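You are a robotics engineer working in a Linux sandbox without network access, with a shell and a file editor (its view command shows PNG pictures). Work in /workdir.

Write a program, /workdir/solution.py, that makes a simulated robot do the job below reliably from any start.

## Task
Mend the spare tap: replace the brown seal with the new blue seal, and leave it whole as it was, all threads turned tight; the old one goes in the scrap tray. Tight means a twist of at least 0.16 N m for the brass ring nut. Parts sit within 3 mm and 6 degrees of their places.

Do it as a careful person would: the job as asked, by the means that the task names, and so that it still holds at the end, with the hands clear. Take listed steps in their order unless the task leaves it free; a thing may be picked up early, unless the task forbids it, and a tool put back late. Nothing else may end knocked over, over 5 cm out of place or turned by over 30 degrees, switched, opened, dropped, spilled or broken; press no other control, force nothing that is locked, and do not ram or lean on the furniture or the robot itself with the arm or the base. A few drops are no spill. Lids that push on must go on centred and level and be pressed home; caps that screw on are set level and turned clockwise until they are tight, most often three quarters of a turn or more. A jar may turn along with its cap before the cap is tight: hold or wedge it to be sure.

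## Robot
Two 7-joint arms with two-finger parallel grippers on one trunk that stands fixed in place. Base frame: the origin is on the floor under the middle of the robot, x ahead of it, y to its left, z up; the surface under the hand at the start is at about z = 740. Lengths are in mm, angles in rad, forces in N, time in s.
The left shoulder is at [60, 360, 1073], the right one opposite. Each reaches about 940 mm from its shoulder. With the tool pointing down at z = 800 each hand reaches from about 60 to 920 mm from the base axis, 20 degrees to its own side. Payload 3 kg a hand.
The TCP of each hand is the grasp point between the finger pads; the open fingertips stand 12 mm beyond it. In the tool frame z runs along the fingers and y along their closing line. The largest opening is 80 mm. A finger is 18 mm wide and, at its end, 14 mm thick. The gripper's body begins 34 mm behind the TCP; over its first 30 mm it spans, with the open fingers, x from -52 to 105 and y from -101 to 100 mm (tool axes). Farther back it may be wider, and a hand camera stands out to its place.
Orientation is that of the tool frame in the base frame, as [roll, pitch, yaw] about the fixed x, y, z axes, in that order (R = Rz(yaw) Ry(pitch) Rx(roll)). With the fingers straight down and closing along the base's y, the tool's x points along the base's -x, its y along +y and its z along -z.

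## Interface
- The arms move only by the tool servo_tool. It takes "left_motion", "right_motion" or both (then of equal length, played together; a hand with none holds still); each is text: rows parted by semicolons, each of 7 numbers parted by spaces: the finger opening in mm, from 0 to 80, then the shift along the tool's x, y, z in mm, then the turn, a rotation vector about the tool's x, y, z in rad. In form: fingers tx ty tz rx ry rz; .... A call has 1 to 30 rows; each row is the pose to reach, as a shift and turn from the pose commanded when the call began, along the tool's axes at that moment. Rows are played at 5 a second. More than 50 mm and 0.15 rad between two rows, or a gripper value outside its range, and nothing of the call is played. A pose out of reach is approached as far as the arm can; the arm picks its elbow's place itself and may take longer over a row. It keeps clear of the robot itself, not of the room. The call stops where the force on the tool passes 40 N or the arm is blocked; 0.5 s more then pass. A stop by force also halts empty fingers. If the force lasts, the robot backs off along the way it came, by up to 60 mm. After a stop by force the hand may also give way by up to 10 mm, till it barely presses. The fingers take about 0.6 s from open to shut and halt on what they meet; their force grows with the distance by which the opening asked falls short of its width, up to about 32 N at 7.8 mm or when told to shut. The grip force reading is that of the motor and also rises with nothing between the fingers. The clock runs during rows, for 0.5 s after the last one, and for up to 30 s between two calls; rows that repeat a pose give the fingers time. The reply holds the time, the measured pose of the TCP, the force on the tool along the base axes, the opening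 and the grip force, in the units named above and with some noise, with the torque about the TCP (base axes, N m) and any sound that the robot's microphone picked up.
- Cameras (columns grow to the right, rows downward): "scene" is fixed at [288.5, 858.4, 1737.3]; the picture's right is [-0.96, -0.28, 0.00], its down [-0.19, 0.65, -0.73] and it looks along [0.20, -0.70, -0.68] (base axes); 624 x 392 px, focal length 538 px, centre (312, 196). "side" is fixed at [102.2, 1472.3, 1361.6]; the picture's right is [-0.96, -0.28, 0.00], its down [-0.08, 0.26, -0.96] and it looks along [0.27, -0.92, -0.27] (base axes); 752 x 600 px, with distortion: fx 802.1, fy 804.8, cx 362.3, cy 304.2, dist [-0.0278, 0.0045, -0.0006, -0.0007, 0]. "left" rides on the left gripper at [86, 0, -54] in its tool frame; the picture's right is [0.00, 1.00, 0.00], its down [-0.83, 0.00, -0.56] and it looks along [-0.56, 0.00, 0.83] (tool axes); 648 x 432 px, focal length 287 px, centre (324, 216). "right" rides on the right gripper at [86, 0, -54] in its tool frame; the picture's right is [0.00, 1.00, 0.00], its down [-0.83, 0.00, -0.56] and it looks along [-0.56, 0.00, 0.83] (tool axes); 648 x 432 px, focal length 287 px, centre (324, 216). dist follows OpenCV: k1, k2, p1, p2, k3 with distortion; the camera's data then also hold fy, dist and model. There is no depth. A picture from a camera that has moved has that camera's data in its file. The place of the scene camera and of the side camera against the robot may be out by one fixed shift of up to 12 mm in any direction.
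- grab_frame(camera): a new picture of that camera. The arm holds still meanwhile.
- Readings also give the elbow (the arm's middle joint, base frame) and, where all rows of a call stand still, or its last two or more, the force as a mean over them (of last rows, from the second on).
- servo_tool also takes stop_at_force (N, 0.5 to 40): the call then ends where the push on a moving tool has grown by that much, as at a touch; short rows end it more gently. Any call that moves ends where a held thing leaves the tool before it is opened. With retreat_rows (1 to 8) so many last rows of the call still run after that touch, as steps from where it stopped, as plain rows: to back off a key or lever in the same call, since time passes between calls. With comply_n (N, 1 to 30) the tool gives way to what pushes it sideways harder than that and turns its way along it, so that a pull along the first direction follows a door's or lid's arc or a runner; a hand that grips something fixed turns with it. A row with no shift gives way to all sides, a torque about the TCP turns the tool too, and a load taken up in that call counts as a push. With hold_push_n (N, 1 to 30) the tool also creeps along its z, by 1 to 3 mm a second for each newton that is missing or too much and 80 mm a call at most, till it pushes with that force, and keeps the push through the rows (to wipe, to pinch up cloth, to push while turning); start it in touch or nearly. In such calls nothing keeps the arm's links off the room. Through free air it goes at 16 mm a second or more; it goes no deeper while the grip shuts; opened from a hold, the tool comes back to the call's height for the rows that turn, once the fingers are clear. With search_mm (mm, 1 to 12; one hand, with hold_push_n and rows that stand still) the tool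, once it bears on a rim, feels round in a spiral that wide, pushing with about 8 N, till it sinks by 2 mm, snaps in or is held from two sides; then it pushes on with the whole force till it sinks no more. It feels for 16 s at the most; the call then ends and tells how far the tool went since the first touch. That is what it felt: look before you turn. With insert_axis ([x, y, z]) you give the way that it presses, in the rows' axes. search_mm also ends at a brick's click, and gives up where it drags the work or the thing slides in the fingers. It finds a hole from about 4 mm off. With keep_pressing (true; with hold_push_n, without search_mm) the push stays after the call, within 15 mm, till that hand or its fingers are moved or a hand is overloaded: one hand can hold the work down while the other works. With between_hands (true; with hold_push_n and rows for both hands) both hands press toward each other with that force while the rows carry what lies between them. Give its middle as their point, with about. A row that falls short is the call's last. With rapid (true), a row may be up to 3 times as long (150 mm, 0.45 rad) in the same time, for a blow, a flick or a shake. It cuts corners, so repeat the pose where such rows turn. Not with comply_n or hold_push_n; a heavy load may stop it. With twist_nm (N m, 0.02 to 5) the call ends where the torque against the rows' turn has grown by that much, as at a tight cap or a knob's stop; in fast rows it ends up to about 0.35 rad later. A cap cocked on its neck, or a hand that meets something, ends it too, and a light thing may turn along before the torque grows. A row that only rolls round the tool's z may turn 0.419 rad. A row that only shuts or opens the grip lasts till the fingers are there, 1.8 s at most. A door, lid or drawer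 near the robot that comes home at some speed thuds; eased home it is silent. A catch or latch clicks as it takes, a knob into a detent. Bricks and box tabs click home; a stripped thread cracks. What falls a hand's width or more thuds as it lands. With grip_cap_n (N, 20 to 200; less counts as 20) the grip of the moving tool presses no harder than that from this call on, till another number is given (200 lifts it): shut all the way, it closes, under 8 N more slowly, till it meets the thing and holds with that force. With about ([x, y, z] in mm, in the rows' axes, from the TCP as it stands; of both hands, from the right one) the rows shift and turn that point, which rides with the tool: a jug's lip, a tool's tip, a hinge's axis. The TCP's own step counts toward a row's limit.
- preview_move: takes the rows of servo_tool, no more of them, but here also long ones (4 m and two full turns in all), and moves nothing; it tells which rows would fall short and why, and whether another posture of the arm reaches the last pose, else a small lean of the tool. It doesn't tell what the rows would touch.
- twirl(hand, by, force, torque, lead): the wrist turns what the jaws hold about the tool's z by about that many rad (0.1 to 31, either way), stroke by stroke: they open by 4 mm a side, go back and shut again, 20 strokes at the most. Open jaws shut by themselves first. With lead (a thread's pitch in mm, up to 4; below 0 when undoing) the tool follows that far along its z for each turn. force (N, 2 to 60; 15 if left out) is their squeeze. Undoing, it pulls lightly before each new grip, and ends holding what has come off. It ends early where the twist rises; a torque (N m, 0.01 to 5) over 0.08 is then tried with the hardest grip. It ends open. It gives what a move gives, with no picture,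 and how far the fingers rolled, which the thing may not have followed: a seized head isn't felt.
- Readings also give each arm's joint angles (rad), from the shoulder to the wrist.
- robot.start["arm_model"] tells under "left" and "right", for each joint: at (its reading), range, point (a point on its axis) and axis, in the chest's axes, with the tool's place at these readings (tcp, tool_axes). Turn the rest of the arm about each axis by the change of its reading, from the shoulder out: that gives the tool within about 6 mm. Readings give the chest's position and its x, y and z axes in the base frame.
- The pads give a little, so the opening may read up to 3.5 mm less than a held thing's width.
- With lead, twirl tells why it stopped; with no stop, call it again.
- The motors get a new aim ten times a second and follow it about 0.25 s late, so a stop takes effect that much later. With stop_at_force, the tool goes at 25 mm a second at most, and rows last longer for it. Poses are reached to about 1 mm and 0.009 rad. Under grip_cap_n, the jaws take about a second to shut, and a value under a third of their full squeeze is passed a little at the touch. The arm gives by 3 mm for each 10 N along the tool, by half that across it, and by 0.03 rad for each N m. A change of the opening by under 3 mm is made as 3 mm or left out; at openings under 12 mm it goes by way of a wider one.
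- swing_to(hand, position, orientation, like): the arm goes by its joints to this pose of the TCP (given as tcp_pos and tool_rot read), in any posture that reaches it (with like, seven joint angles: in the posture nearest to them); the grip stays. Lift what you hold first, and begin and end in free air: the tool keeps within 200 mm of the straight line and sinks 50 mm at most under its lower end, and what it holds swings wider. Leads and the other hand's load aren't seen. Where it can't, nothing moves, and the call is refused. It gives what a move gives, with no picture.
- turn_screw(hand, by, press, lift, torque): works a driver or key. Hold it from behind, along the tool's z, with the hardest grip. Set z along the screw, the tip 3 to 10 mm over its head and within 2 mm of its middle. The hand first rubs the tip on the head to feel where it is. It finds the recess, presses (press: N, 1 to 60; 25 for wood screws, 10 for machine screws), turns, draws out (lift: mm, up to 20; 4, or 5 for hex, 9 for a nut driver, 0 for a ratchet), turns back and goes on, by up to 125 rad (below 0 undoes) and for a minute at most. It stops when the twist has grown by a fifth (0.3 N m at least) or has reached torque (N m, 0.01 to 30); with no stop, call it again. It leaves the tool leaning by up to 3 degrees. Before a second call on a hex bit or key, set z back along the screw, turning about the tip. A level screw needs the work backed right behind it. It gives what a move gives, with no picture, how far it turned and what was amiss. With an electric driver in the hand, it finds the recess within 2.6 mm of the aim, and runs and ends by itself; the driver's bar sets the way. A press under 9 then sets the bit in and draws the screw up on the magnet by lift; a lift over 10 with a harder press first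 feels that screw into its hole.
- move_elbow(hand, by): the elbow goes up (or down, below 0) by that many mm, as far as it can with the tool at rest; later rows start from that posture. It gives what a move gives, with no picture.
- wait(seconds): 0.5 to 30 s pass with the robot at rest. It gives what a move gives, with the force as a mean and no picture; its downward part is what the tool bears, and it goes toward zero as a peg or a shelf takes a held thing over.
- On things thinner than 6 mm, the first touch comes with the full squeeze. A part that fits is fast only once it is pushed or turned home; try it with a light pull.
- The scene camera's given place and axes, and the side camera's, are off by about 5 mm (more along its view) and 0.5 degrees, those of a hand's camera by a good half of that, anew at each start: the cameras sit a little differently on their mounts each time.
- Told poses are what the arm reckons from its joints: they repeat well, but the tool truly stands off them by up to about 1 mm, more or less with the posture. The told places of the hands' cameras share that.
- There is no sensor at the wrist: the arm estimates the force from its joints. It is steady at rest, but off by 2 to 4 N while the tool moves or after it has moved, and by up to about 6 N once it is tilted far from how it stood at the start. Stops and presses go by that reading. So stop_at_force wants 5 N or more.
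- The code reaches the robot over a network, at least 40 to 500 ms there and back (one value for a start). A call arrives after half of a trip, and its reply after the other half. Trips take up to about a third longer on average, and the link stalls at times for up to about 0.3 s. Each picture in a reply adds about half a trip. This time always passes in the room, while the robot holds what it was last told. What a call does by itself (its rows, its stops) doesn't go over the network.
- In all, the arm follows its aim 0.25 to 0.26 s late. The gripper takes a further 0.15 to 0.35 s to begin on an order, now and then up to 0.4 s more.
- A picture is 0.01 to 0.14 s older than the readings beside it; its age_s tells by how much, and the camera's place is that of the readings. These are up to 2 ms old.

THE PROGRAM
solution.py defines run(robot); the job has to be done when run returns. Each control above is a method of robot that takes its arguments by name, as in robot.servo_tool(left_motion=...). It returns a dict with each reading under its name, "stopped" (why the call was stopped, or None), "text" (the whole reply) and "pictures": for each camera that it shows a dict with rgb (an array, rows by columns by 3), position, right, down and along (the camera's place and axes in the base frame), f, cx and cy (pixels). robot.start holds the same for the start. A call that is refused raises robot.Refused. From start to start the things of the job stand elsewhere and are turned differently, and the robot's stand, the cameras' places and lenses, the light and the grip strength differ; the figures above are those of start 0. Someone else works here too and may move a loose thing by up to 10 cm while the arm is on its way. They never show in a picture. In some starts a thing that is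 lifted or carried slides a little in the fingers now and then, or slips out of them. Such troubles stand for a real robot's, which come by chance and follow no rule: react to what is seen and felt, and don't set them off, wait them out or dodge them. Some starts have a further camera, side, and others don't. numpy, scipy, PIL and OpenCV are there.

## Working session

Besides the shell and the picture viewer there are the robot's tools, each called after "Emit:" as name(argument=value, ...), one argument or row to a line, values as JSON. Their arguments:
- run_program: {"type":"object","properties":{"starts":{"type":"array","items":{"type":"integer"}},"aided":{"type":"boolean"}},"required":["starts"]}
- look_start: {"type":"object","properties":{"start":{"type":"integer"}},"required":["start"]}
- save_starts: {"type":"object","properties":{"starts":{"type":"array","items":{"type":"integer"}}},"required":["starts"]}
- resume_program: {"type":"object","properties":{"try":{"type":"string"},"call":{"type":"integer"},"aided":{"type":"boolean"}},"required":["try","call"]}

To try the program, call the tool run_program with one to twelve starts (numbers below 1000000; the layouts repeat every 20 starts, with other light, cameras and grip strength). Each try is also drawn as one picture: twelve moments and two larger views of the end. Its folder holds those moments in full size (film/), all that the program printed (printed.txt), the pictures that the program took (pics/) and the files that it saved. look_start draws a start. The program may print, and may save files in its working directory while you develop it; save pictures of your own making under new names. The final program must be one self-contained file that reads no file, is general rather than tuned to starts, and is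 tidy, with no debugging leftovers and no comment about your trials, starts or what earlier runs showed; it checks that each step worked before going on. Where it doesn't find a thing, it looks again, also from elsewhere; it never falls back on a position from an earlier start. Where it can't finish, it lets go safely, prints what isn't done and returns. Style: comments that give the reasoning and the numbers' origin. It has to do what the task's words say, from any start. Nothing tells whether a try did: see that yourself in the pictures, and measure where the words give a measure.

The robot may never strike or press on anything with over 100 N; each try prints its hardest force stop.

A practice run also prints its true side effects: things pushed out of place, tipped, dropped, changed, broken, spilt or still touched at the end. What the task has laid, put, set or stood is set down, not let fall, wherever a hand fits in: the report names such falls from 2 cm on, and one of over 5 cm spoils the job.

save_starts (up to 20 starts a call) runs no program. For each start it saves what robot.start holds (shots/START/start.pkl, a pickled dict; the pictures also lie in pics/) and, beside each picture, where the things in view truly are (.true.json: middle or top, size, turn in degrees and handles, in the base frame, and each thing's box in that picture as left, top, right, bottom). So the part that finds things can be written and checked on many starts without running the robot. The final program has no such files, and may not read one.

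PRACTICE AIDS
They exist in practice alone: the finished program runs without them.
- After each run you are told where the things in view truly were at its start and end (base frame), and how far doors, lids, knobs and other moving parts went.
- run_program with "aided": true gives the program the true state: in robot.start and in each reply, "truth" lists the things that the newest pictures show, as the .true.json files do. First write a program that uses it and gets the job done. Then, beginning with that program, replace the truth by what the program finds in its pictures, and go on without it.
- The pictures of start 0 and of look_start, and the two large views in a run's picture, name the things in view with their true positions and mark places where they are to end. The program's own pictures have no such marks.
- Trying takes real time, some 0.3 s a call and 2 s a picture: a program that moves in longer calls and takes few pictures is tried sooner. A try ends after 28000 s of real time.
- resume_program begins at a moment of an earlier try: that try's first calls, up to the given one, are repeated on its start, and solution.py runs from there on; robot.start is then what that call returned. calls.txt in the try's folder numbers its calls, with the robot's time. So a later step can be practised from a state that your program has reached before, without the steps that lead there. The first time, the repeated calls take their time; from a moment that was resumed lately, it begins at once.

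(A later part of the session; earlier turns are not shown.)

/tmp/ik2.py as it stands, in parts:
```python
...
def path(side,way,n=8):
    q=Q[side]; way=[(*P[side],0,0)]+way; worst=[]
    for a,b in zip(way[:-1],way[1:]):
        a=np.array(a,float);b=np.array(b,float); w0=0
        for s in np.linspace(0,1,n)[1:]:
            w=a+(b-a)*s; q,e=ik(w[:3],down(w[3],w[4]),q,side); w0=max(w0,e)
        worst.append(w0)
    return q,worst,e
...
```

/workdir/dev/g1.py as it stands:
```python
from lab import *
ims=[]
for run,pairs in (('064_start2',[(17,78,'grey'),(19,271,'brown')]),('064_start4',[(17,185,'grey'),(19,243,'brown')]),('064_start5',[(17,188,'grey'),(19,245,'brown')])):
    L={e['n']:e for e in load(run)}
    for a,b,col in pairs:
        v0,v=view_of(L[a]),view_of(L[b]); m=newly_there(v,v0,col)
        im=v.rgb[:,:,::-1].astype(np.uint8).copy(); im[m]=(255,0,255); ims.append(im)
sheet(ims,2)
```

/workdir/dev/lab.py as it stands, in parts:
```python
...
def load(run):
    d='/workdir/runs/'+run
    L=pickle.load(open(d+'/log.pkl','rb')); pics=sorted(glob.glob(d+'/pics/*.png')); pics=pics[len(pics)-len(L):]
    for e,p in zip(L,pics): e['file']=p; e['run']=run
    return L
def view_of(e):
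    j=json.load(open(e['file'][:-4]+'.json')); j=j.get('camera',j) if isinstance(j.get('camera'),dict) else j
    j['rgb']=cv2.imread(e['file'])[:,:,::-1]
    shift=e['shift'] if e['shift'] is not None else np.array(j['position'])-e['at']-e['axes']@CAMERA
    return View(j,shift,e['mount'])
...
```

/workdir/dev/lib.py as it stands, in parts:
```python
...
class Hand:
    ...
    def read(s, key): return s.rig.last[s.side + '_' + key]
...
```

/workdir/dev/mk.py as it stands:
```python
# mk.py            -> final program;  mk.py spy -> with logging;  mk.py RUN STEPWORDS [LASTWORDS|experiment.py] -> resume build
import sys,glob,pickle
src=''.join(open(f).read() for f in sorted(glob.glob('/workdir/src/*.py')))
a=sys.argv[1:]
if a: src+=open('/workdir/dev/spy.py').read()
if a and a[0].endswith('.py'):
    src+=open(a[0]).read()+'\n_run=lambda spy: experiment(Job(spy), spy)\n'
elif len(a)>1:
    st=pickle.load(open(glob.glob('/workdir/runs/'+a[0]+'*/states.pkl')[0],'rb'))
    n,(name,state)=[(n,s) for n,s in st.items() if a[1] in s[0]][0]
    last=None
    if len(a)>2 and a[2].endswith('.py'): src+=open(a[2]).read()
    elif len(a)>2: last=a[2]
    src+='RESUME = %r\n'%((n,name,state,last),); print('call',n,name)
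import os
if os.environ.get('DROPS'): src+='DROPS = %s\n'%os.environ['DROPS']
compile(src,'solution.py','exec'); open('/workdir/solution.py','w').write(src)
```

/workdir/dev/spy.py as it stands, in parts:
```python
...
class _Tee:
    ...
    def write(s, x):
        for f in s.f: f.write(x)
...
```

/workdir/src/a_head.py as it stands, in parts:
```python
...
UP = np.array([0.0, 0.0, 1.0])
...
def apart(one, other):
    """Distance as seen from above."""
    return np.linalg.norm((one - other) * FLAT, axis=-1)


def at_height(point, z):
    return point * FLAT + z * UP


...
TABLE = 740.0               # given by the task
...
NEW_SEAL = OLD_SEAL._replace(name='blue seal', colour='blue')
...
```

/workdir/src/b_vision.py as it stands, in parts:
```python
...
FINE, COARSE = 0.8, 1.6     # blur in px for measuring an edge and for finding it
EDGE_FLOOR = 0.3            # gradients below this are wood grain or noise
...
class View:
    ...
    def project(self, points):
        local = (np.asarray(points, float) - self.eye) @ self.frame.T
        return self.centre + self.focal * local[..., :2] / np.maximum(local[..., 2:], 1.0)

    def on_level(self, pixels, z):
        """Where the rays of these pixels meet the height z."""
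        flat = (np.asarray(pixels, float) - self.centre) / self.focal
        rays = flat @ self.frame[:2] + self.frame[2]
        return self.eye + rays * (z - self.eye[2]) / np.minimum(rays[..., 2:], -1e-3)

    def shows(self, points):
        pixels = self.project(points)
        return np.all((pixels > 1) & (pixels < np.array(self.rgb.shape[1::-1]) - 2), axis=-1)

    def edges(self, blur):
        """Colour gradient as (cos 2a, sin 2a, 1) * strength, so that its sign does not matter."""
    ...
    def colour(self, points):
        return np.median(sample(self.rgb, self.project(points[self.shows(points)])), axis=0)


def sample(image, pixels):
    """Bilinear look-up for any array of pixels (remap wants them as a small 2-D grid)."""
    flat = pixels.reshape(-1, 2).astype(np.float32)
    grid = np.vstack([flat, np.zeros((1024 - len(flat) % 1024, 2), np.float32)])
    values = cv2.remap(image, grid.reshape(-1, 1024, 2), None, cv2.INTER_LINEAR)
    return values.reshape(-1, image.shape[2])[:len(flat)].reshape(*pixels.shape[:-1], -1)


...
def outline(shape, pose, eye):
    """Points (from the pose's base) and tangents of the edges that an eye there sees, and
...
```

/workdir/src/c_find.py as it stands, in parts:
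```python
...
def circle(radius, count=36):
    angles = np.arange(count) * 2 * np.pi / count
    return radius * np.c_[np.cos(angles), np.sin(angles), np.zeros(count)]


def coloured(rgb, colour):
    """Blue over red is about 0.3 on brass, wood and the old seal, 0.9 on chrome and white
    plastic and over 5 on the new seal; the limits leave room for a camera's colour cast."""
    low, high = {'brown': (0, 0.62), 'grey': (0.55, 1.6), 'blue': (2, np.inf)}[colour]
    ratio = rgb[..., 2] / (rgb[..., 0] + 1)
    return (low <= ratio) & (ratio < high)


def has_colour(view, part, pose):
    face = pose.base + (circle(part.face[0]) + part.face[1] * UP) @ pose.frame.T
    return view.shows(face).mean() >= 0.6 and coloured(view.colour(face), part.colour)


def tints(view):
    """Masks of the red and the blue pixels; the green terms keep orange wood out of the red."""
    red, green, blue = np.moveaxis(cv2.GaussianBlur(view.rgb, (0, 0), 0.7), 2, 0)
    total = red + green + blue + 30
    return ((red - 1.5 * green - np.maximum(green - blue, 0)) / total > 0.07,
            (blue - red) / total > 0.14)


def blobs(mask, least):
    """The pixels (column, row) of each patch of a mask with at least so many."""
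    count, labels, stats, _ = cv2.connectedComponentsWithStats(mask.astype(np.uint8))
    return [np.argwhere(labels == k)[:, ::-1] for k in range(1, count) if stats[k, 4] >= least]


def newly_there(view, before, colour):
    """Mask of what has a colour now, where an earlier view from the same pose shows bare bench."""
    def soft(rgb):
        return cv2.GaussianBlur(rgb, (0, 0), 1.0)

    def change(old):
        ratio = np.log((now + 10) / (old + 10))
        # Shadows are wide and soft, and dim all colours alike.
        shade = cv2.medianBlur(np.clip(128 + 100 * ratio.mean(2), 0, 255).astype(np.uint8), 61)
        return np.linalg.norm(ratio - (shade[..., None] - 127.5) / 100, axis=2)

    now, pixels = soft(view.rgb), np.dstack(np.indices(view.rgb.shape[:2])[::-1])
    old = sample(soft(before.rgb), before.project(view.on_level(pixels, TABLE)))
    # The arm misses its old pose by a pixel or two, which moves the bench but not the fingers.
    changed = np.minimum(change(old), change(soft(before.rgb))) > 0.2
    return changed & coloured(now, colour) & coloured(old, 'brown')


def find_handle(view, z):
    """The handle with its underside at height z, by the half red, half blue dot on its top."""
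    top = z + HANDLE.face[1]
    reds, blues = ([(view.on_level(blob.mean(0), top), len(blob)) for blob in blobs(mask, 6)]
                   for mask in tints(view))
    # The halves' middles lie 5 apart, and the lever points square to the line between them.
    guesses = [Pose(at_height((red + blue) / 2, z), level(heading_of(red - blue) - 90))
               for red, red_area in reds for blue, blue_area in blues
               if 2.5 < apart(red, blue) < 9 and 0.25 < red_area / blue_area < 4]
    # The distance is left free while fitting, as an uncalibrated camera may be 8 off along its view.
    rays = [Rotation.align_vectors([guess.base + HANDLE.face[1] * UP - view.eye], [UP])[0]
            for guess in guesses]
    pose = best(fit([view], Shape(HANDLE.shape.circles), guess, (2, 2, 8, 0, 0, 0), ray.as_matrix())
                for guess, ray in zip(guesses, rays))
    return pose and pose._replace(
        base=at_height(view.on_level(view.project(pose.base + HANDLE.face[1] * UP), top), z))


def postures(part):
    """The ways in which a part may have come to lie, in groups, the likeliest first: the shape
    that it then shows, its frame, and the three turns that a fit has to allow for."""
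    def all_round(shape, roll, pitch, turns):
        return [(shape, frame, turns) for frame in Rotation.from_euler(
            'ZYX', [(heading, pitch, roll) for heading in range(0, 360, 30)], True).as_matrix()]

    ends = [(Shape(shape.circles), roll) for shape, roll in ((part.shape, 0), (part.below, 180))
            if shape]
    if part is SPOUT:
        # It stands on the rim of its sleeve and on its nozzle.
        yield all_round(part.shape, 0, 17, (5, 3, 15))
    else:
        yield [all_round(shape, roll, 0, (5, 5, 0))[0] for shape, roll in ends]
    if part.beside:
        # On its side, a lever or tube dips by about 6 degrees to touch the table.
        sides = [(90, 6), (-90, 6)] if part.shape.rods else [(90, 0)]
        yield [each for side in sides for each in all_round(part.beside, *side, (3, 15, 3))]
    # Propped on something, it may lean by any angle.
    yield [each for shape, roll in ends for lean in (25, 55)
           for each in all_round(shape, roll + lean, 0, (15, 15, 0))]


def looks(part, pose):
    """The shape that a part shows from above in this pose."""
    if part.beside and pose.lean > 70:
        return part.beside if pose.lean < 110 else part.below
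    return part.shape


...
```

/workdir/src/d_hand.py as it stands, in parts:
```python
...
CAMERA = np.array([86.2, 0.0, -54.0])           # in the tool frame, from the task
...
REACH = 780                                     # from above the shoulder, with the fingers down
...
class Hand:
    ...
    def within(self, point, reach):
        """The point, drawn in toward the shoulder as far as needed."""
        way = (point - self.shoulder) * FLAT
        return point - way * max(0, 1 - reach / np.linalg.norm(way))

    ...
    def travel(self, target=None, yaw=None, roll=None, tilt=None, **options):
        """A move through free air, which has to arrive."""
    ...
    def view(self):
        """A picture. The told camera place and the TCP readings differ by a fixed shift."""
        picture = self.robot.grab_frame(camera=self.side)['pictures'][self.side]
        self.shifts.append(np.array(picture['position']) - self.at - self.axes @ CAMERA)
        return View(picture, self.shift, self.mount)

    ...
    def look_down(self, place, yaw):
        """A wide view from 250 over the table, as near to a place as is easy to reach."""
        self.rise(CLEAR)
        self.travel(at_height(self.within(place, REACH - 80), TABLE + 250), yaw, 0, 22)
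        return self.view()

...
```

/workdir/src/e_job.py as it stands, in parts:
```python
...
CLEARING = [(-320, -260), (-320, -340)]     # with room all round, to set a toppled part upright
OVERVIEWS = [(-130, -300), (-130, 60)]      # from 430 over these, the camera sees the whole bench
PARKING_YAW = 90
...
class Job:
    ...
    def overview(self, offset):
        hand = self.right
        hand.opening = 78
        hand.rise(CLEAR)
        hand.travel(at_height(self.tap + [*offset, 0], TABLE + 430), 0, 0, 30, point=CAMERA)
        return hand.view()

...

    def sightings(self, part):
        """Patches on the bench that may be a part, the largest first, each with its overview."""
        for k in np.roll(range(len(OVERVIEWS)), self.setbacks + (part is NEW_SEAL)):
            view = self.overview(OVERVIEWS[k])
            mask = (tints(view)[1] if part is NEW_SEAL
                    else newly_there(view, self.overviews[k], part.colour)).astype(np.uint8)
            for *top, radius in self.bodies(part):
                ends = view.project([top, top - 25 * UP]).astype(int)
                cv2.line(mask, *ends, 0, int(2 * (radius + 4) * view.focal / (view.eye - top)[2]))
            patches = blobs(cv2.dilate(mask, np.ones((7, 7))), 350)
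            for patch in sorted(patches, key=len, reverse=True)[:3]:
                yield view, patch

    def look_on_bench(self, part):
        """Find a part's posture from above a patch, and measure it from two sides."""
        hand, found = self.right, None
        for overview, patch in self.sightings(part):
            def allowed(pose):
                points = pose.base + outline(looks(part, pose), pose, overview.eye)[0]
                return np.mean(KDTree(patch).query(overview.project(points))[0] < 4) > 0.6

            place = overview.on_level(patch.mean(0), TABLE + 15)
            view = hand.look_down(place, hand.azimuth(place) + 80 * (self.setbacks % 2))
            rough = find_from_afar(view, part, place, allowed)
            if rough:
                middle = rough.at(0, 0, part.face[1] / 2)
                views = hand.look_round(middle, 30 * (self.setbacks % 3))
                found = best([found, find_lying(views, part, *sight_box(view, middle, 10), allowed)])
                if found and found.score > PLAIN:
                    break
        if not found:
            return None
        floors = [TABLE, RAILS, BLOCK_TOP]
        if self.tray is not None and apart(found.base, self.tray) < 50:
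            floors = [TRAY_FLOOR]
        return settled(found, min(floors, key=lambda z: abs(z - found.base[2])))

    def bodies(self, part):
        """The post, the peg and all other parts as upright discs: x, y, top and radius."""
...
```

View /tmp/m.png

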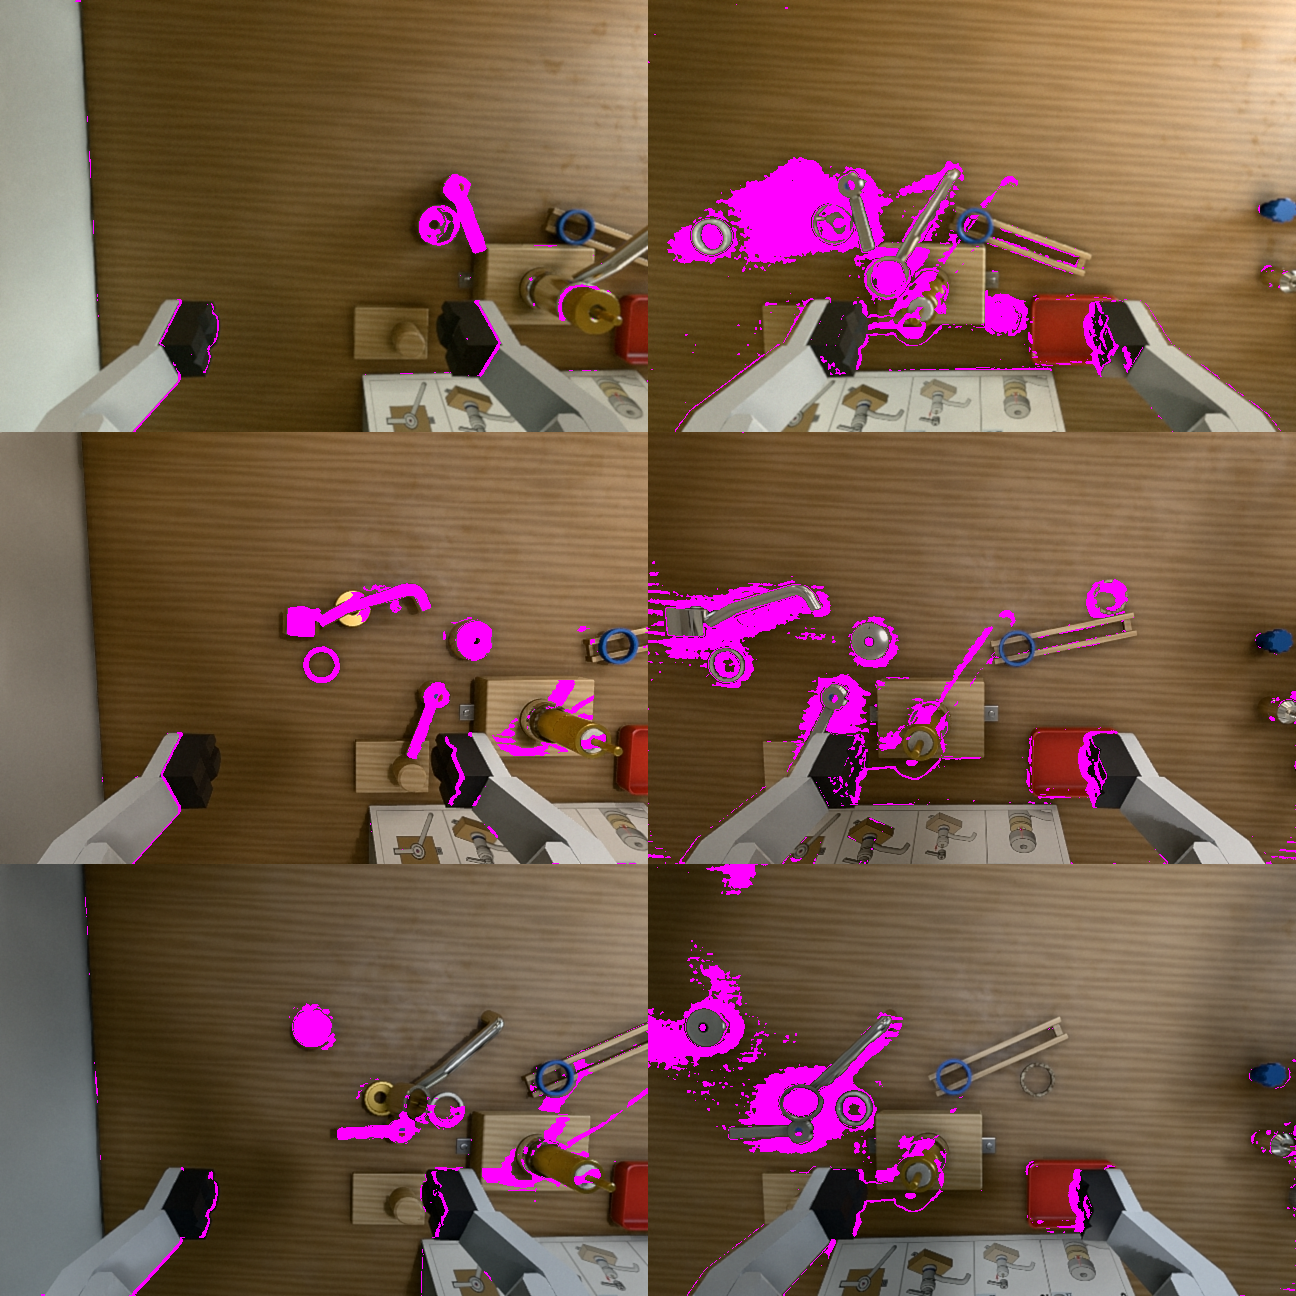

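```bash
cd /workdir; python - <<'E'
exec(open('dev/sub.py').read()) if False else None
open('dev/sub.py','w').write('''
def sub(p, old, new, end=None):
    s=open(p).read()
    if end is not None:
        i=s.index(old); j=s.index(end,i); s=s[:i]+new+s[j:]
    else:
        assert s.count(old)==1,(s.count(old),old); s=s.replace(old,new)
    open(p,'w').write(s)
A,B,C,D,E=['/workdir/src/'+n for n in ('a_head.py','b_vision.py','c_find.py','d_hand.py','e_job.py')]
''')
exec(open('dev/sub.py').read())
sub(C,"def newly_there(",'''def new_edges(view, before):
    """Mask of the edges that an earlier view from the same pose lacks. Shadows are too soft to
    count. The arm misses its old pose by a pixel or two, which moves the bench but not the fingers."""
    pixels = np.dstack(np.indices(view.rgb.shape[:2])[::-1])
    old = cv2.dilate(before.edges(FINE), np.ones((3, 3)))
    bench = sample(old, before.project(view.on_level(pixels, TABLE)))
    fingers = cv2.dilate(old, np.ones((7, 7))) * (old[..., 2:] > -1)
    return view.edges(FINE)[..., 2] > 2 * np.maximum(bench, 0.3 * fingers)[..., 2] + 0.2 ** 2


''',"def find_handle(")
E
cd dev; sed -i 's/newly_there(v,v0,col)/new_edges(v,v0)/' g1.py; python g1.py
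```

```text
(no output)
```

View /tmp/m.png

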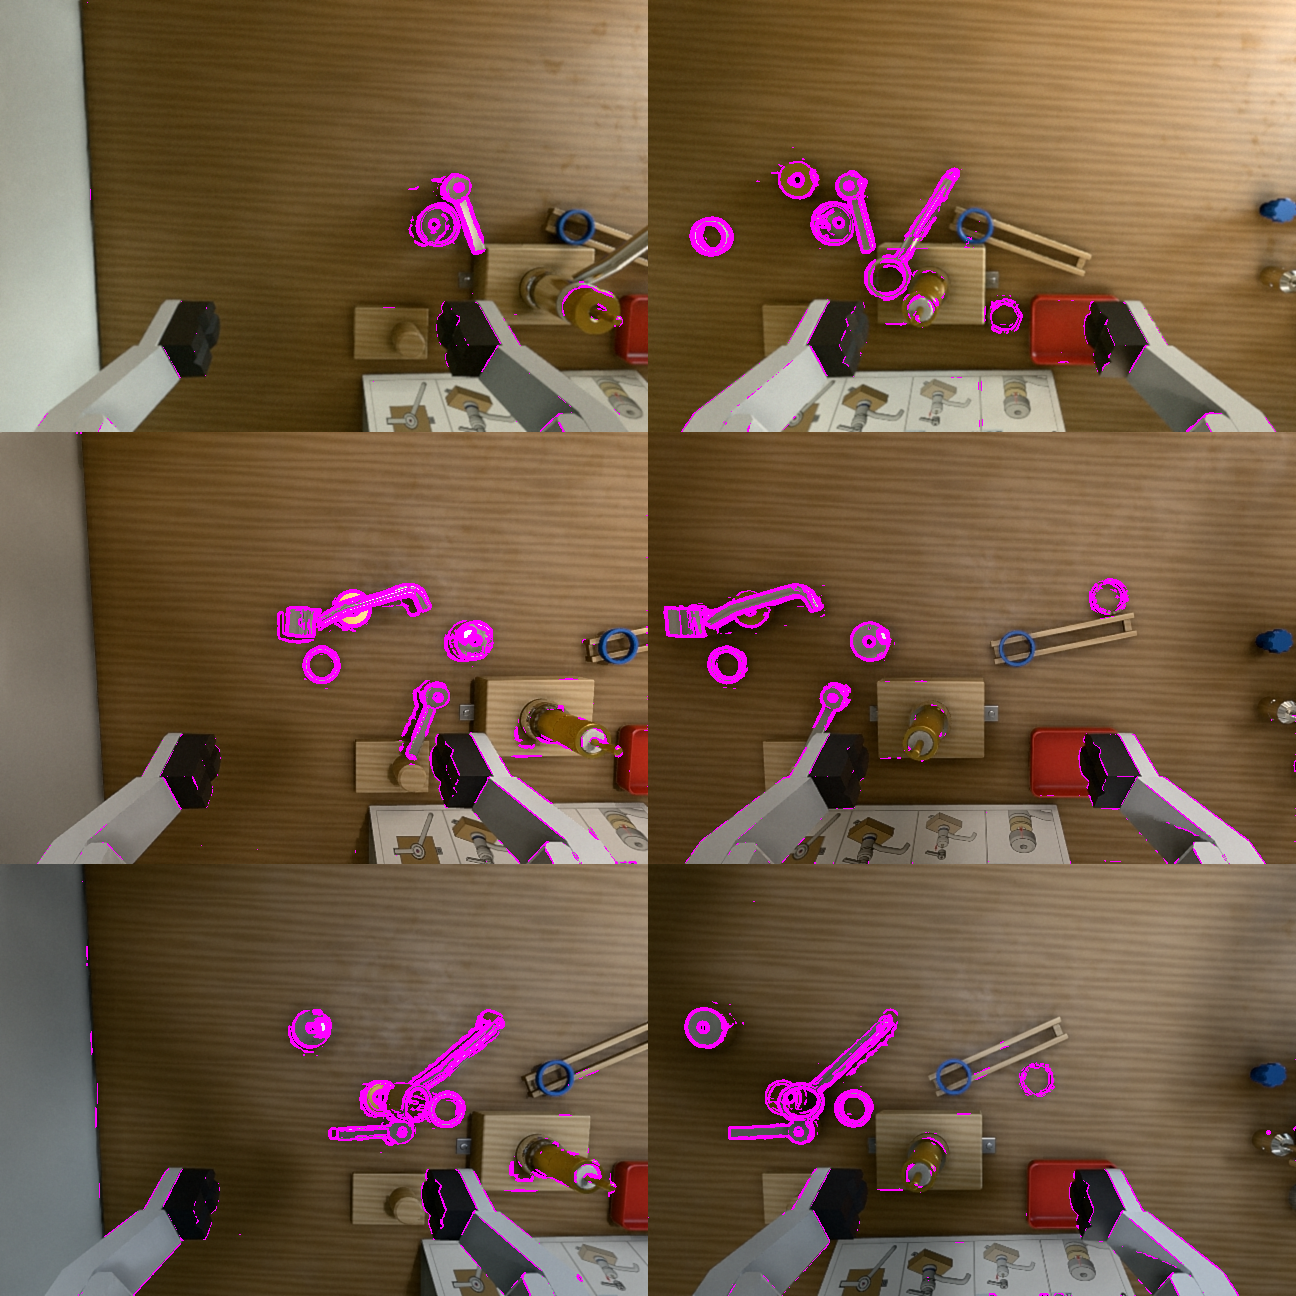

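```bash
cd /workdir; python - <<'E'
exec(open('dev/sub.py').read())
sub(C,"def new_edges(",'''def new_edges(view, before):
    """Mask of the edges that an earlier view from the same pose lacks; shadows are too soft to
    count. The arm misses that pose by a pixel or two, which moves the bench but not the fingers."""
    pixels = np.dstack(np.indices(view.rgb.shape[:2])[::-1])
    old = cv2.dilate(before.edges(FINE), np.ones((3, 3)))
    bench = 2 * sample(old, before.project(view.on_level(pixels, TABLE)))
    fingers = 0.6 * cv2.dilate(old, np.ones((7, 7)))
    mask = view.edges(FINE)[..., 2] > np.maximum(bench, fingers)[..., 2] + EDGE_FLOOR ** 2 / 2
    return ndimage.binary_opening(mask, np.ones((2, 2)))


def patches(mask, least):
    """The pixels of a mask in groups that lie close together, the largest first."""
    groups = [blob[mask[blob[:, 1], blob[:, 0]] > 0]
              for blob in blobs(cv2.dilate(mask, np.ones((9, 9))), least)]
    return sorted((group for group in groups if len(group) >= least), key=len, reverse=True)


''',"def find_handle(")
sub(C,"def coloured(rgb",'''def has_colour(view, part, pose):
    """Blue over red is about 0.3 on brass, wood and the old seal, 0.9 on chrome and white
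    plastic and over 5 on the new seal; the limits leave room for a camera's colour cast."""
    face = pose.base + (circle(part.face[0]) + part.face[1] * UP) @ pose.frame.T
    if view.shows(face).mean() < 0.6:
        return False
    red, _, blue = view.colour(face)
    low, high = {'brown': (0, 0.62), 'grey': (0.55, 1.6), 'blue': (2, np.inf)}[part.colour]
    return low <= blue / (red + 1) < high


''',"def tints(")
sub(E,"    def sightings(self, part):",'''    def sightings(self, part):
        """Patches on the bench that may be a part, each with the overview that shows it."""
        for k in np.roll(range(len(OVERVIEWS)), self.setbacks + (part is NEW_SEAL)):
            view = self.overview(OVERVIEWS[k])
            mask = tints(view)[1] if part is NEW_SEAL else new_edges(view, self.overviews[k])
            unknown = mask.astype(np.uint8)
            for *top, radius in self.bodies(part):
                ends = view.project([top, top - 25 * UP]).astype(int)
                cv2.line(unknown, *ends, 0, int(2 * (radius + 3) * view.focal / (view.eye - top)[2]))
            for patch in patches(unknown, 40)[:3]:
                yield view, KDTree(np.argwhere(mask)[:, ::-1]), patch.mean(0)

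    def look_on_bench(self, part):
        """Find a part's posture from above a patch, and measure it from two sides."""
        hand, found = self.right, None
        for overview, marks, pixel in self.sightings(part):
            def allowed(pose):
                points = pose.base + outline(looks(part, pose), pose, overview.eye)[0]
                return (np.mean(marks.query(overview.project(points))[0] < 4) > 0.6
                        and apart(np.array(self.bodies(part))[:, :3], pose.base).min() > 15)

            place = overview.on_level(pixel, TABLE + 15)
''',"            view = hand.look_down(place")
sub(E,"OVERVIEWS = [(-130, -300), (-130, 60)]      # from 430 over these, the camera sees the whole bench","OVERVIEWS = [(-190, -280), (-190, 60)]      # from 430 over these, the camera sees the whole bench")
sub(E,"        hand.travel(at_height(self.tap + [*offset, 0], TABLE + 430), 0, 0, 30, point=CAMERA)\n","        eye = at_height(hand.within(self.tap + [*offset, 0], REACH - 220), TABLE + 430)\n        hand.travel(eye, 0, 0, 26, point=CAMERA)\n")
sub(C,"        yield all_round(part.shape, 0, 17, (5, 3, 15))","        yield all_round(part.shape, 0, 17, (5, 3, 15))\n        yield [each for pitch in (0, 30) for each in all_round(part.shape, 0, pitch, (10, 8, 15))]")
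sub(C,"        # It stands on the rim of its sleeve and on its nozzle.","        # It stands on the rim of its sleeve and on its nozzle, one of which may be on the block.")
E
python - <<'E'
import sys; sys.path.insert(0,'/workdir/dev')
from lab import *
for run,pairs in (('064_start2',[(17,78),(19,271)]),('064_start4',[(17,185),(19,243)]),('064_start5',[(17,188),(19,245),(19,44)])):
    L={e['n']:e for e in load(run)}
    for a,b in pairs:
        v0,v=view_of(L[a]),view_of(L[b]); m=new_edges(v,v0).astype(np.uint8)
        print(run,b,[(len(p),p.mean(0).astype(int).tolist()) for p in patches(m,25)])
E
DROPS=0.07 python dev/mk.py spy
```

```text
064_start2 78 [(2003, [449, 216]), (173, [585, 294]), (46, [556, 422])]
064_start2 271 [(4057, [230, 229]), (1030, [62, 236]), (580, [150, 180]), (447, [356, 314]), (63, [550, 420]), (52, [169, 358]), (35, [489, 358])]
064_start4 185 [(3460, [344, 189]), (1185, [468, 208]), (1079, [424, 282]), (305, [533, 312]), (161, [522, 376]), (98, [605, 308]), (37, [538, 361]), (32, [170, 359]), (32, [627, 429]), (27, [560, 275])]
064_start4 243 [(2280, [90, 178]), (796, [78, 232]), (663, [224, 208]), (622, [185, 268]), (526, [460, 162]), (54, [149, 328])]
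064_start5 188 [(4928, [423, 224]), (841, [311, 165]), (324, [527, 313]), (205, [594, 311]), (139, [435, 337]), (64, [470, 339]), (60, [565, 285]), (52, [525, 419]), (38, [95, 253]), (28, [86, 89]), (28, [90, 177])]
064_start5 245 [(4216, [175, 227]), (701, [58, 163]), (323, [389, 214]), (113, [254, 316]), (71, [558, 396]), (62, [154, 325]), (46, [287, 277]), (43, [470, 332]), (39, [485, 329]), (38, [524, 418]), (26, [315, 249]), (26, [503, 373])]
064_start5 44 [(815, [133, 264]), (76, [256, 332]), (70, [467, 332]), (50, [572, 409]), (48, [523, 417]), (36, [483, 325])]
```

```bash
cd /workdir; python - <<'E'
exec(open('dev/sub.py').read())
sub(C,"def patches(",'''def patches(mask, least):
    """The middles of the groups of at least so many pixels that lie close together in a mask."""
    groups = [blob[mask[blob[:, 1], blob[:, 0]] > 0]
              for blob in blobs(cv2.dilate(mask, np.ones((9, 9))), least)]
    return [group.mean(0) for group in groups if len(group) >= least]


''',"def find_handle(")
sub(E,"            for patch in patches(unknown, 40)[:3]:",'''            # The smallest part, a seal, marks about 300 pixels.
            places = [view.on_level(pixel, TABLE + 15) for pixel in patches(unknown, 130)]
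            for place in sorted(places, key=partial(apart, self.where[part.name].base))[:3]:
                yield place, view, KDTree(np.argwhere(mask)[:, ::-1])

''',"    def look_on_bench(")
sub(E,"for overview, marks, pixel in self.sightings(part):","for place, overview, marks in self.sightings(part):")
sub(E,"            place = overview.on_level(pixel, TABLE + 15)\n","")
E
DROPS=0.07 python dev/mk.py spy
```

```text
(no output)
```

Emit:
run_program(
  starts=[2,3,4,5],
  aided=true,
)

```text
start 2: the program ran to its end; ended at 834 s after 296 calls; force stops 1, the hardest at 40 N; side effects: none; picture: runs/065_start2/film.png
truly, at the start (base frame, mm): foot gasket middle [685.0, -200.0, 777.0], turned -90.0 degrees; foot flange middle [685.0, -200.0, 785.0], turned -90.0 degrees; blue seal middle [602.0, -139.0, 756.0], turned -109.0 degrees; swivel spout middle [621.0, -155.0, 839.0], turned 145.0 degrees; slip ring middle [685.0, -200.0, 840.0], turned -90.0 degrees; dome cover middle [685.0, -200.0, 856.0], turned -90.0 degrees; chrome handle middle [685.0, -237.0, 887.0], turned -90.0 degrees; brown seal middle [685.0, -200.0, 795.0], turned -90.0 degrees; scrap top [755.0, 10.0, 744.0], turned -90.0 degrees; blue knob middle [575.0, 290.0, 753.0], turned -90.0 degrees; swan neck spout middle [675.0, 279.0, 810.0], turned -90.0 degrees; clear housing middle [565.0, 380.0, 804.0], turned -90.0 degrees; ring rest middle [625.0, -73.0, 746.0], turned -109.0 degrees; clear housing middle [665.0, 380.0, 804.0], turned -90.0 degrees; scrap tray middle [755.0, 10.0, 751.0], turned -90.0 degrees; clear housing middle [765.0, 380.0, 804.0], turned -90.0 degrees
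truly, at the end (base frame, mm): foot gasket middle [685.0, -200.0, 777.0], turned -90.0 degrees; foot flange middle [685.0, -200.0, 785.0], turned -90.0 degrees; blue seal middle [602.0, -139.0, 756.0], turned -109.0 degrees; swivel spout middle [621.0, -154.0, 839.0], turned 144.0 degrees; slip ring middle [685.0, -200.0, 840.0], turned -89.0 degrees; valve cartridge middle [685.0, -200.0, 853.0], turned -90.0 degrees; brass ring nut middle [685.0, -200.0, 852.0], turned -89.0 degrees; dome cover middle [658.0, -251.0, 787.0], turned -96.0 degrees; chrome handle middle [535.0, -559.0, 758.0], turned -89.0 degrees; brown seal middle [685.0, -200.0, 795.0], turned -90.0 degrees; scrap top [755.0, 10.0, 744.0], turned -90.0 degrees; ring rest middle [625.0, -73.0, 746.0], turned -109.0 degrees; clear housing middle [565.0, 380.0, 804.0], turned -90.0 degrees; leaflet middle [926.0, -228.0, 873.0], turned -89.0 degrees; clear housing middle [665.0, 380.0, 804.0], turned -90.0 degrees; scrap tray middle [755.0, 10.0, 751.0], turned -90.0 degrees
  DROP @39 handle lay/carry/travel [-150. -320.  913.]
Trying to take off the handle: the handle slipped out of the fingers.
  @54 handle at [-355. -452.  759.] err [-1.1  1.2  0. ] lean 90/90 head -73/-73 score 0.70
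  @75 handle at [-359. -260.  759.] err [2.2 0.9 0.1] lean 89/90 head 2/1 score 0.61
  @94 handle at [-349. -255.  740.] err [ 2.  -0.5  0.3] lean 0/0 head 31/32 score 0.67
  @115 handle at [-317. -303.  740.] err [ 1.9 -0.3  0.3] lean 0/0 head 92/93 score 0.71
  DROP @137 dome take_off/park/travel [-34. -55. 945.]
Trying to take off the dome: the dome slipped out of the fingers.
  @155 dome at [-25. -50. 775.] err [2.  0.4 0. ] lean 0/0 head -0/-96 score 0.71
Trying to take off the dome: the fingers met something on their way to the dome.
  @178 dome at [-25. -51. 775.] err [ 1.9 -0.   0. ] lean 0/0 head -0/-96 score 0.72
Trying to take off the dome: the fingers met something on their way to the dome.
  @200 dome at [-25. -50. 775.] err [2.  0.1 0. ] lean 0/0 head -0/-96 score 0.71
Trying to take off the dome: the fingers met something on their way to the dome.
  @222 dome at [-25. -50. 775.] err [1.8 0.  0. ] lean 0/0 head -0/-96 score 0.71
Trying to take off the dome: the right hand met something on its way.
  @243 dome at [-24. -51. 775.] err [ 2.  -0.4  0. ] lean 0/0 head -150/-96 score 0.70
Trying to take off the dome: the fingers met something on their way to the dome.
  @265 dome at [-25. -51. 775.] err [ 1.5 -0.2  0. ] lean 0/0 head -0/-96 score 0.72
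Trying to take off the dome: the fingers met something on their way to the dome.
  @287 dome at [-24. -50. 775.] err [2. 0. 0.] lean 0/0 head -0/-96 score 0.72
Trying to take off the dome: the fingers met something on their way to the dome.
Not done: take off the dome; take off the ring nut; take off the slip ring; take off the spout; put the brown seal in the scrap tray; put on the blue seal; put on the spout; put on the slip ring; put on the ring nut; put on the dome; put on the handle; swing the spout back.
t=834 calls=296

start 3: the program ran to its end; ended at 2142 s after 665 calls; force stops 0; side effects: none; picture: runs/065_start3/film.png
truly, at the start (base frame, mm): foot gasket middle [685.0, 0.0, 777.0], turned -90.0 degrees; foot flange middle [685.0, 0.0, 785.0], turned -90.0 degrees; blue seal middle [459.0, 88.0, 756.0], turned -97.0 degrees; swivel spout middle [621.0, 45.0, 839.0], turned 145.0 degrees; slip ring middle [685.0, 0.0, 840.0], turned -90.0 degrees; dome cover middle [685.0, 0.0, 856.0], turned -90.0 degrees; chrome handle middle [685.0, -37.0, 887.0], turned -90.0 degrees; brown seal middle [685.0, 0.0, 795.0], turned -90.0 degrees; scrap top [755.0, 210.0, 744.0], turned -90.0 degrees; ring rest middle [468.0, 158.0, 746.0], turned -97.0 degrees; blue knob middle [575.0, 490.0, 753.0], turned -90.0 degrees; clear housing middle [565.0, 580.0, 804.0], turned -90.0 degrees; swan neck spout middle [675.0, 479.0, 810.0], turned -90.0 degrees; clear housing middle [665.0, 580.0, 804.0], turned -90.0 degrees; scrap tray middle [755.0, 210.0, 751.0], turned -90.0 degrees
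truly, at the end (base frame, mm): foot gasket middle [685.0, 0.0, 777.0], turned -90.0 degrees; foot flange middle [685.0, 0.0, 785.0], turned -90.0 degrees; blue seal middle [685.0, 0.0, 795.0], turned 91.0 degrees; swivel spout middle [619.0, 43.0, 838.0], turned 147.0 degrees; slip ring middle [541.0, -94.0, 744.0], turned -1.0 degrees; valve cartridge middle [685.0, 0.0, 853.0], turned -90.0 degrees; brass ring nut middle [536.0, -171.0, 748.0], turned -104.0 degrees; dome cover middle [536.0, -246.0, 752.0], turned -115.0 degrees; chrome handle middle [535.0, -357.0, 758.0], turned -91.0 degrees; brown seal middle [757.0, 208.0, 748.0], turned -87.0 degrees; scrap top [755.0, 210.0, 744.0], turned -90.0 degrees; ring rest middle [467.0, 155.0, 746.0], turned -97.0 degrees; clear housing middle [565.0, 580.0, 804.0], turned -90.0 degrees; blue knob middle [575.0, 490.0, 753.0], turned -90.0 degrees; swan neck spout middle [675.0, 479.0, 810.0], turned -90.0 degrees; clear housing middle [665.0, 580.0, 804.0], turned -90.0 degrees
at [-227. -291.  767.] err [1.3 0.7 1.1] lean 173/175 head 39/38 score 0.65
  @157 handle at [-354. -286.  767.] err [0.1 0.3 0.2] lean 174/175 head 37/38 score 0.65
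Trying to take off the handle: the right hand cannot reach its goal.
  @186 handle at [-356. -279.  758.] err [-0.2  0.8 -1.2] lean 90/90 head 33/32 score 0.58
  @206 handle at [-341. -272.  740.] err [-0.2 -0.5  0.3] lean 0/0 head 96/97 score 0.62
  @228 handle at [-295. -292.  740.] err [0.4 0.3 0.3] lean 0/0 head 128/128 score 0.68
  DROP @251 dome lay/carry/travel [-150. -245.  912.]
Trying to take off the dome: the dome slipped out of the fingers.
  @264 dome at [-151. -245.  740.] err [0.6 0.7 0. ] lean 0/0 head -0/-145 score 0.71
  DROP @337 slip ring lay/carry/travel [-150.  -95.  811.]
Trying to take off the slip ring: the slip ring slipped out of the fingers.
  @350 slip ring at [-149.  -95.  740.] err [0.6 1.8 0. ] lean 0/0 head -0/-135 score 0.87
  @422 blue seal at [-227.   89.  752.] err [0.  1.5 0. ] lean 0/0 head -0/-97 score 0.84
  DROP @432 blue seal put_on_new_seal/travel [-113.   44.  945.]
Trying to put on the blue seal: the blue seal slipped out of the fingers.
  @445 blue seal at [-111.   41.  740.] err [-0.1  0.   0. ] lean 0/0 head -0/-128 score 0.87
Trying to put on the blue seal: the blue seal missed the stem.
Trying to put on the blue seal: the blue seal slipped out of the fingers.
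  @474 blue seal at [-320. -259.  740.] err [0.3 1.  0. ] lean 0/0 head 0/151 score 0.88
  DROP @513 spout hang_spout/carry/travel [-50.  36. 904.]
Trying to put on the spout: the spout slipped out of the fingers.
Trying to put on the spout: the spout is not to be seen.
  @565 spout at [-25. -12. 879.] err [  63.1 -133.7   74.8] lean 48/3 head -97/147 score 0.55
Trying to put on the spout: the fingers closed to 0, which is not the spout.
Trying to put on the spout: the spout is not to be seen.
Trying to put on the spout: the spout is not to be seen.
  @619 spout at [-25. -13. 878.] err [  62.7 -133.9   75.1] lean 48/3 head -97/147 score 0.55
Trying to put on the spout: the fingers closed to 0, which is not the spout.
Trying to put on the spout: the spout is not to be seen.
  @656 spout at [-134.  -95.  720.] err [-152.5 -156.5  -99.7] lean 17/3 head -165/147 score 0.61
Trying to put on the spout: the fingers closed to 0, which is not the spout.
Not done: put on the spout; put on the slip ring; put on the ring nut; put on the dome; put on the handle; swing the spout back.
t=2142 calls=665

start 4: the program ran to its end; ended at 737 s after 264 calls; force stops 3, the hardest at 48 N; side effects: none; picture: runs/065_start4/film.png
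truly, at the start (base frame, mm): foot gasket middle [685.0, -100.0, 777.0], turned -90.0 degrees; foot flange middle [685.0, -100.0, 785.0], turned -90.0 degrees; blue seal middle [585.0, 22.0, 756.0], turned -78.0 degrees; swivel spout middle [621.0, -55.0, 839.0], turned 145.0 degrees; slip ring middle [685.0, -99.0, 840.0], turned -90.0 degrees; dome cover middle [685.0, -100.0, 856.0], turned -90.0 degrees; chrome handle middle [685.0, -137.0, 887.0], turned -90.0 degrees; brown seal middle [685.0, -100.0, 795.0], turned -90.0 degrees; scrap top [755.0, 110.0, 744.0], turned -90.0 degrees; swan neck spout middle [675.0, 380.0, 810.0], turned -90.0 degrees; ring rest middle [571.0, 91.0, 746.0], turned -78.0 degrees; scrap tray middle [755.0, 110.0, 751.0], turned -90.0 degrees; blue knob middle [575.0, 390.0, 753.0], turned -90.0 degrees; clear housing middle [665.0, 480.0, 804.0], turned -90.0 degrees; clear housing middle [565.0, 480.0, 804.0], turned -90.0 degrees; clear housing middle [765.0, 480.0, 804.0], turned -90.0 degrees
truly, at the end (base frame, mm): foot gasket middle [685.0, -100.0, 777.0], turned -90.0 degrees; foot flange middle [685.0, -100.0, 785.0], turned -90.0 degrees; blue seal middle [585.0, 22.0, 756.0], turned -78.0 degrees; swivel spout middle [443.0, -285.0, 758.0], turned 156.0 degrees; slip ring middle [584.0, -189.0, 744.0], turned -131.0 degrees; valve cartridge middle [685.0, -100.0, 853.0], turned -90.0 degrees; brass ring nut middle [535.0, -269.0, 748.0], turned -105.0 degrees; dome cover middle [448.0, -352.0, 752.0], turned -163.0 degrees; chrome handle middle [535.0, -458.0, 758.0], turned -91.0 degrees; brown seal middle [685.0, -100.0, 795.0], turned -90.0 degrees; scrap top [755.0, 110.0, 744.0], turned -90.0 degrees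; clear housing middle [565.0, 480.0, 804.0], turned -90.0 degrees; clear housing middle [665.0, 480.0, 804.0], turned -90.0 degrees; blue knob middle [575.0, 390.0, 753.0], turned -90.0 degrees; swan neck spout middle [675.0, 380.0, 810.0], turned -90.0 degrees; leaflet middle [925.0, -122.0, 873.0], turned -90.0 degrees
  DROP @127 spout hang_spout/carry/travel [  22. -201.  928.]
Trying to take off the spout: the spout slipped out of the fingers.
  @146 spout at [  20. -225.  749.] err [ 1.8 -0.7 -3.9] lean 20/17 head -165/-167 score 0.86
  @167 spout at [-342. -201.  748.] err [-0.6  0.   1.3] lean 16/17 head -71/-70 score 0.78
  DROP @179 spout hang_spout/carry/travel [ -71. -137.  946.]
Trying to take off the spout: the spout slipped out of the fingers.
  @191 spout at [-107.  -94.  723.] err [220.   91.7 -10.9] lean 13/90 head -2/156 score 0.62
Trying to take off the spout: the right hand met something on its way.
  @207 spout at [-104.  -96.  721.] err [141.8 174.9 -12.3] lean 12/90 head 87/156 score 0.61
Trying to take off the spout: the right hand met something on its way.
  @222 spout at [-100.  -97.  721.] err [149.  172.6 -10.9] lean 13/90 head 82/156 score 0.65
Trying to take off the spout: the right hand met something on its way.
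Trying to take off the spout: the right hand cannot reach its goal.
  @240 spout at [-95. -84. 721.] err [ 78.8  49.5 -15.6] lean 14/90 head -142/156 score 0.61
Trying to take off the spout: the fingers met something on their way to the spout.
  @256 spout at [-97. -82. 720.] err [119.4  21.9 -15.8] lean 14/90 head -106/156 score 0.63
Trying to take off the spout: the fingers met something on their way to the spout.
Not done: take off the spout; put the brown seal in the scrap tray; put on the blue seal; put on the spout; put on the slip ring; put on the ring nut; put on the dome; put on the handle; swing the spout back.
t=737 calls=264

start 5: the program ran to its end; ended at 1279 s after 522 calls; force stops 2, the hardest at 40 N; side effects: none; picture: runs/065_start5/film.png
truly, at the start (base frame, mm): foot gasket middle [685.0, -100.0, 777.0], turned -90.0 degrees; foot flange middle [685.0, -100.0, 785.0], turned -90.0 degrees; blue seal middle [579.0, -65.0, 756.0], turned -66.0 degrees; swivel spout middle [621.0, -55.0, 839.0], turned 145.0 degrees; slip ring middle [685.0, -100.0, 840.0], turned -90.0 degrees; dome cover middle [685.0, -100.0, 856.0], turned -90.0 degrees; chrome handle middle [685.0, -137.0, 887.0], turned -90.0 degrees; brown seal middle [685.0, -100.0, 795.0], turned -90.0 degrees; scrap top [755.0, 110.0, 744.0], turned -90.0 degrees; swan neck spout middle [675.0, 379.0, 810.0], turned -90.0 degrees; clear housing middle [665.0, 480.0, 804.0], turned -90.0 degrees; clear housing middle [565.0, 480.0, 804.0], turned -90.0 degrees; blue knob middle [575.0, 390.0, 753.0], turned -90.0 degrees; clear housing middle [765.0, 480.0, 804.0], turned -90.0 degrees; scrap tray middle [755.0, 110.0, 751.0], turned -90.0 degrees
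truly, at the end (base frame, mm): foot gasket middle [685.0, -100.0, 777.0], turned -91.0 degrees; foot flange middle [685.0, -100.0, 785.0], turned -91.0 degrees; blue seal middle [685.0, -99.0, 795.0], turned 171.0 degrees; swivel spout middle [588.0, -199.0, 758.0], turned 179.0 degrees; slip ring middle [530.0, -209.0, 744.0], turned -160.0 degrees; valve cartridge middle [685.0, -100.0, 853.0], turned -90.0 degrees; brass ring nut middle [535.0, -272.0, 748.0], turned 15.0 degrees; dome cover middle [536.0, -345.0, 752.0], turned -145.0 degrees; chrome handle middle [537.0, -456.0, 758.0], turned -88.0 degrees; brown seal middle [757.0, 119.0, 748.0], turned -85.0 degrees; scrap top [757.0, 111.0, 744.0], turned -90.0 degrees; ring rest middle [561.0, 7.0, 746.0], turned -59.0 degrees; clear housing middle [565.0, 480.0, 804.0], turned -90.0 degrees; blue knob middle [575.0, 390.0, 753.0], turned -90.0 degrees; clear housing middle [665.0, 480.0, 804.0], turned -90.0 degrees; swan neck spout middle [675.0, 379.0, 810.0], turned -90.0 degrees
ing to take off the ring nut: the ring nut slipped out of the fingers.
  @176 ring nut at [  0.   0. 849.] err [0.2 0.2 0.3] lean 2/0 head 0/26 score 0.63
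  DROP @195 ring nut take_off/park/travel [-25. -28. 945.]
Trying to take off the ring nut: the ring nut slipped out of the fingers.
  @213 ring nut at [-104. -140.  740.] err [0.6 1.2 0.5] lean 0/0 head 0/-45 score 0.74
  DROP @233 slip ring fetch/draw_off/rise [  0.   0. 930.]
Trying to take off the slip ring: the slip ring slipped out of the fingers.
  @249 slip ring at [  0.   1. 843.] err [-0.3 -2.2  6.2] lean 37/2 head -24/-85 score 0.51
  DROP @255 slip ring fetch/draw_off/rise [ -1.  -2. 945.]
Trying to take off the slip ring: the slip ring slipped out of the fingers.
  @268 slip ring at [  1.   1. 843.] err [-0.2  0.3  7. ] lean 23/2 head -115/-85 score 0.44
  @288 slip ring at [-321. -258.  740.] err [-0.1  1.   0. ] lean 0/0 head -0/-156 score 0.87
  @358 blue seal at [-106.   36.  752.] err [0.3 0.6 0. ] lean 0/0 head -0/-66 score 0.83
  DROP @394 spout hang_spout/carry/travel [-38. -22. 946.]
Trying to put on the spout: the spout slipped out of the fingers.
  @412 spout at [-159. -108.  720.] err [-29.8 -87.4   2.9] lean 10/90 head -73/180 score 0.58
Trying to put on the spout: the fingers met something on their way to the spout.
  @430 spout at [-160. -109.  722.] err [ 21.6   8.2 -15.8] lean 15/90 head 16/180 score 0.58
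Trying to put on the spout: the fingers met something on their way to the spout.
  @448 spout at [-160. -111.  722.] err [ -5.8  47.1 -12.2] lean 13/90 head 47/180 score 0.56
Trying to put on the spout: the fingers met something on their way to the spout.
  @464 spout at [-163. -108.  722.] err [ 21.1 -26.6 -14.3] lean 14/90 head -10/180 score 0.56
Trying to put on the spout: the fingers met something on their way to the spout.
  @480 spout at [-150. -115.  721.] err [-75.1  63.3 -10.3] lean 13/90 head 103/-180 score 0.56
Trying to put on the spout: the fingers closed to 4, which is not the spout.
  @498 spout at [-164. -103.  722.] err [ -2.5 -62.9 -18.1] lean 17/90 head -42/179 score 0.57
Trying to put on the spout: the right hand met something on its way.
  @513 spout at [-165. -109.  724.] err [ 16.9   3.2 -15.7] lean 17/90 head 13/179 score 0.57
Trying to put on the spout: the fingers met something on their way to the spout.
Not done: put on the spout; put on the slip ring; put on the ring nut; put on the dome; put on the handle; swing the spout back.
t=1279 calls=522
```

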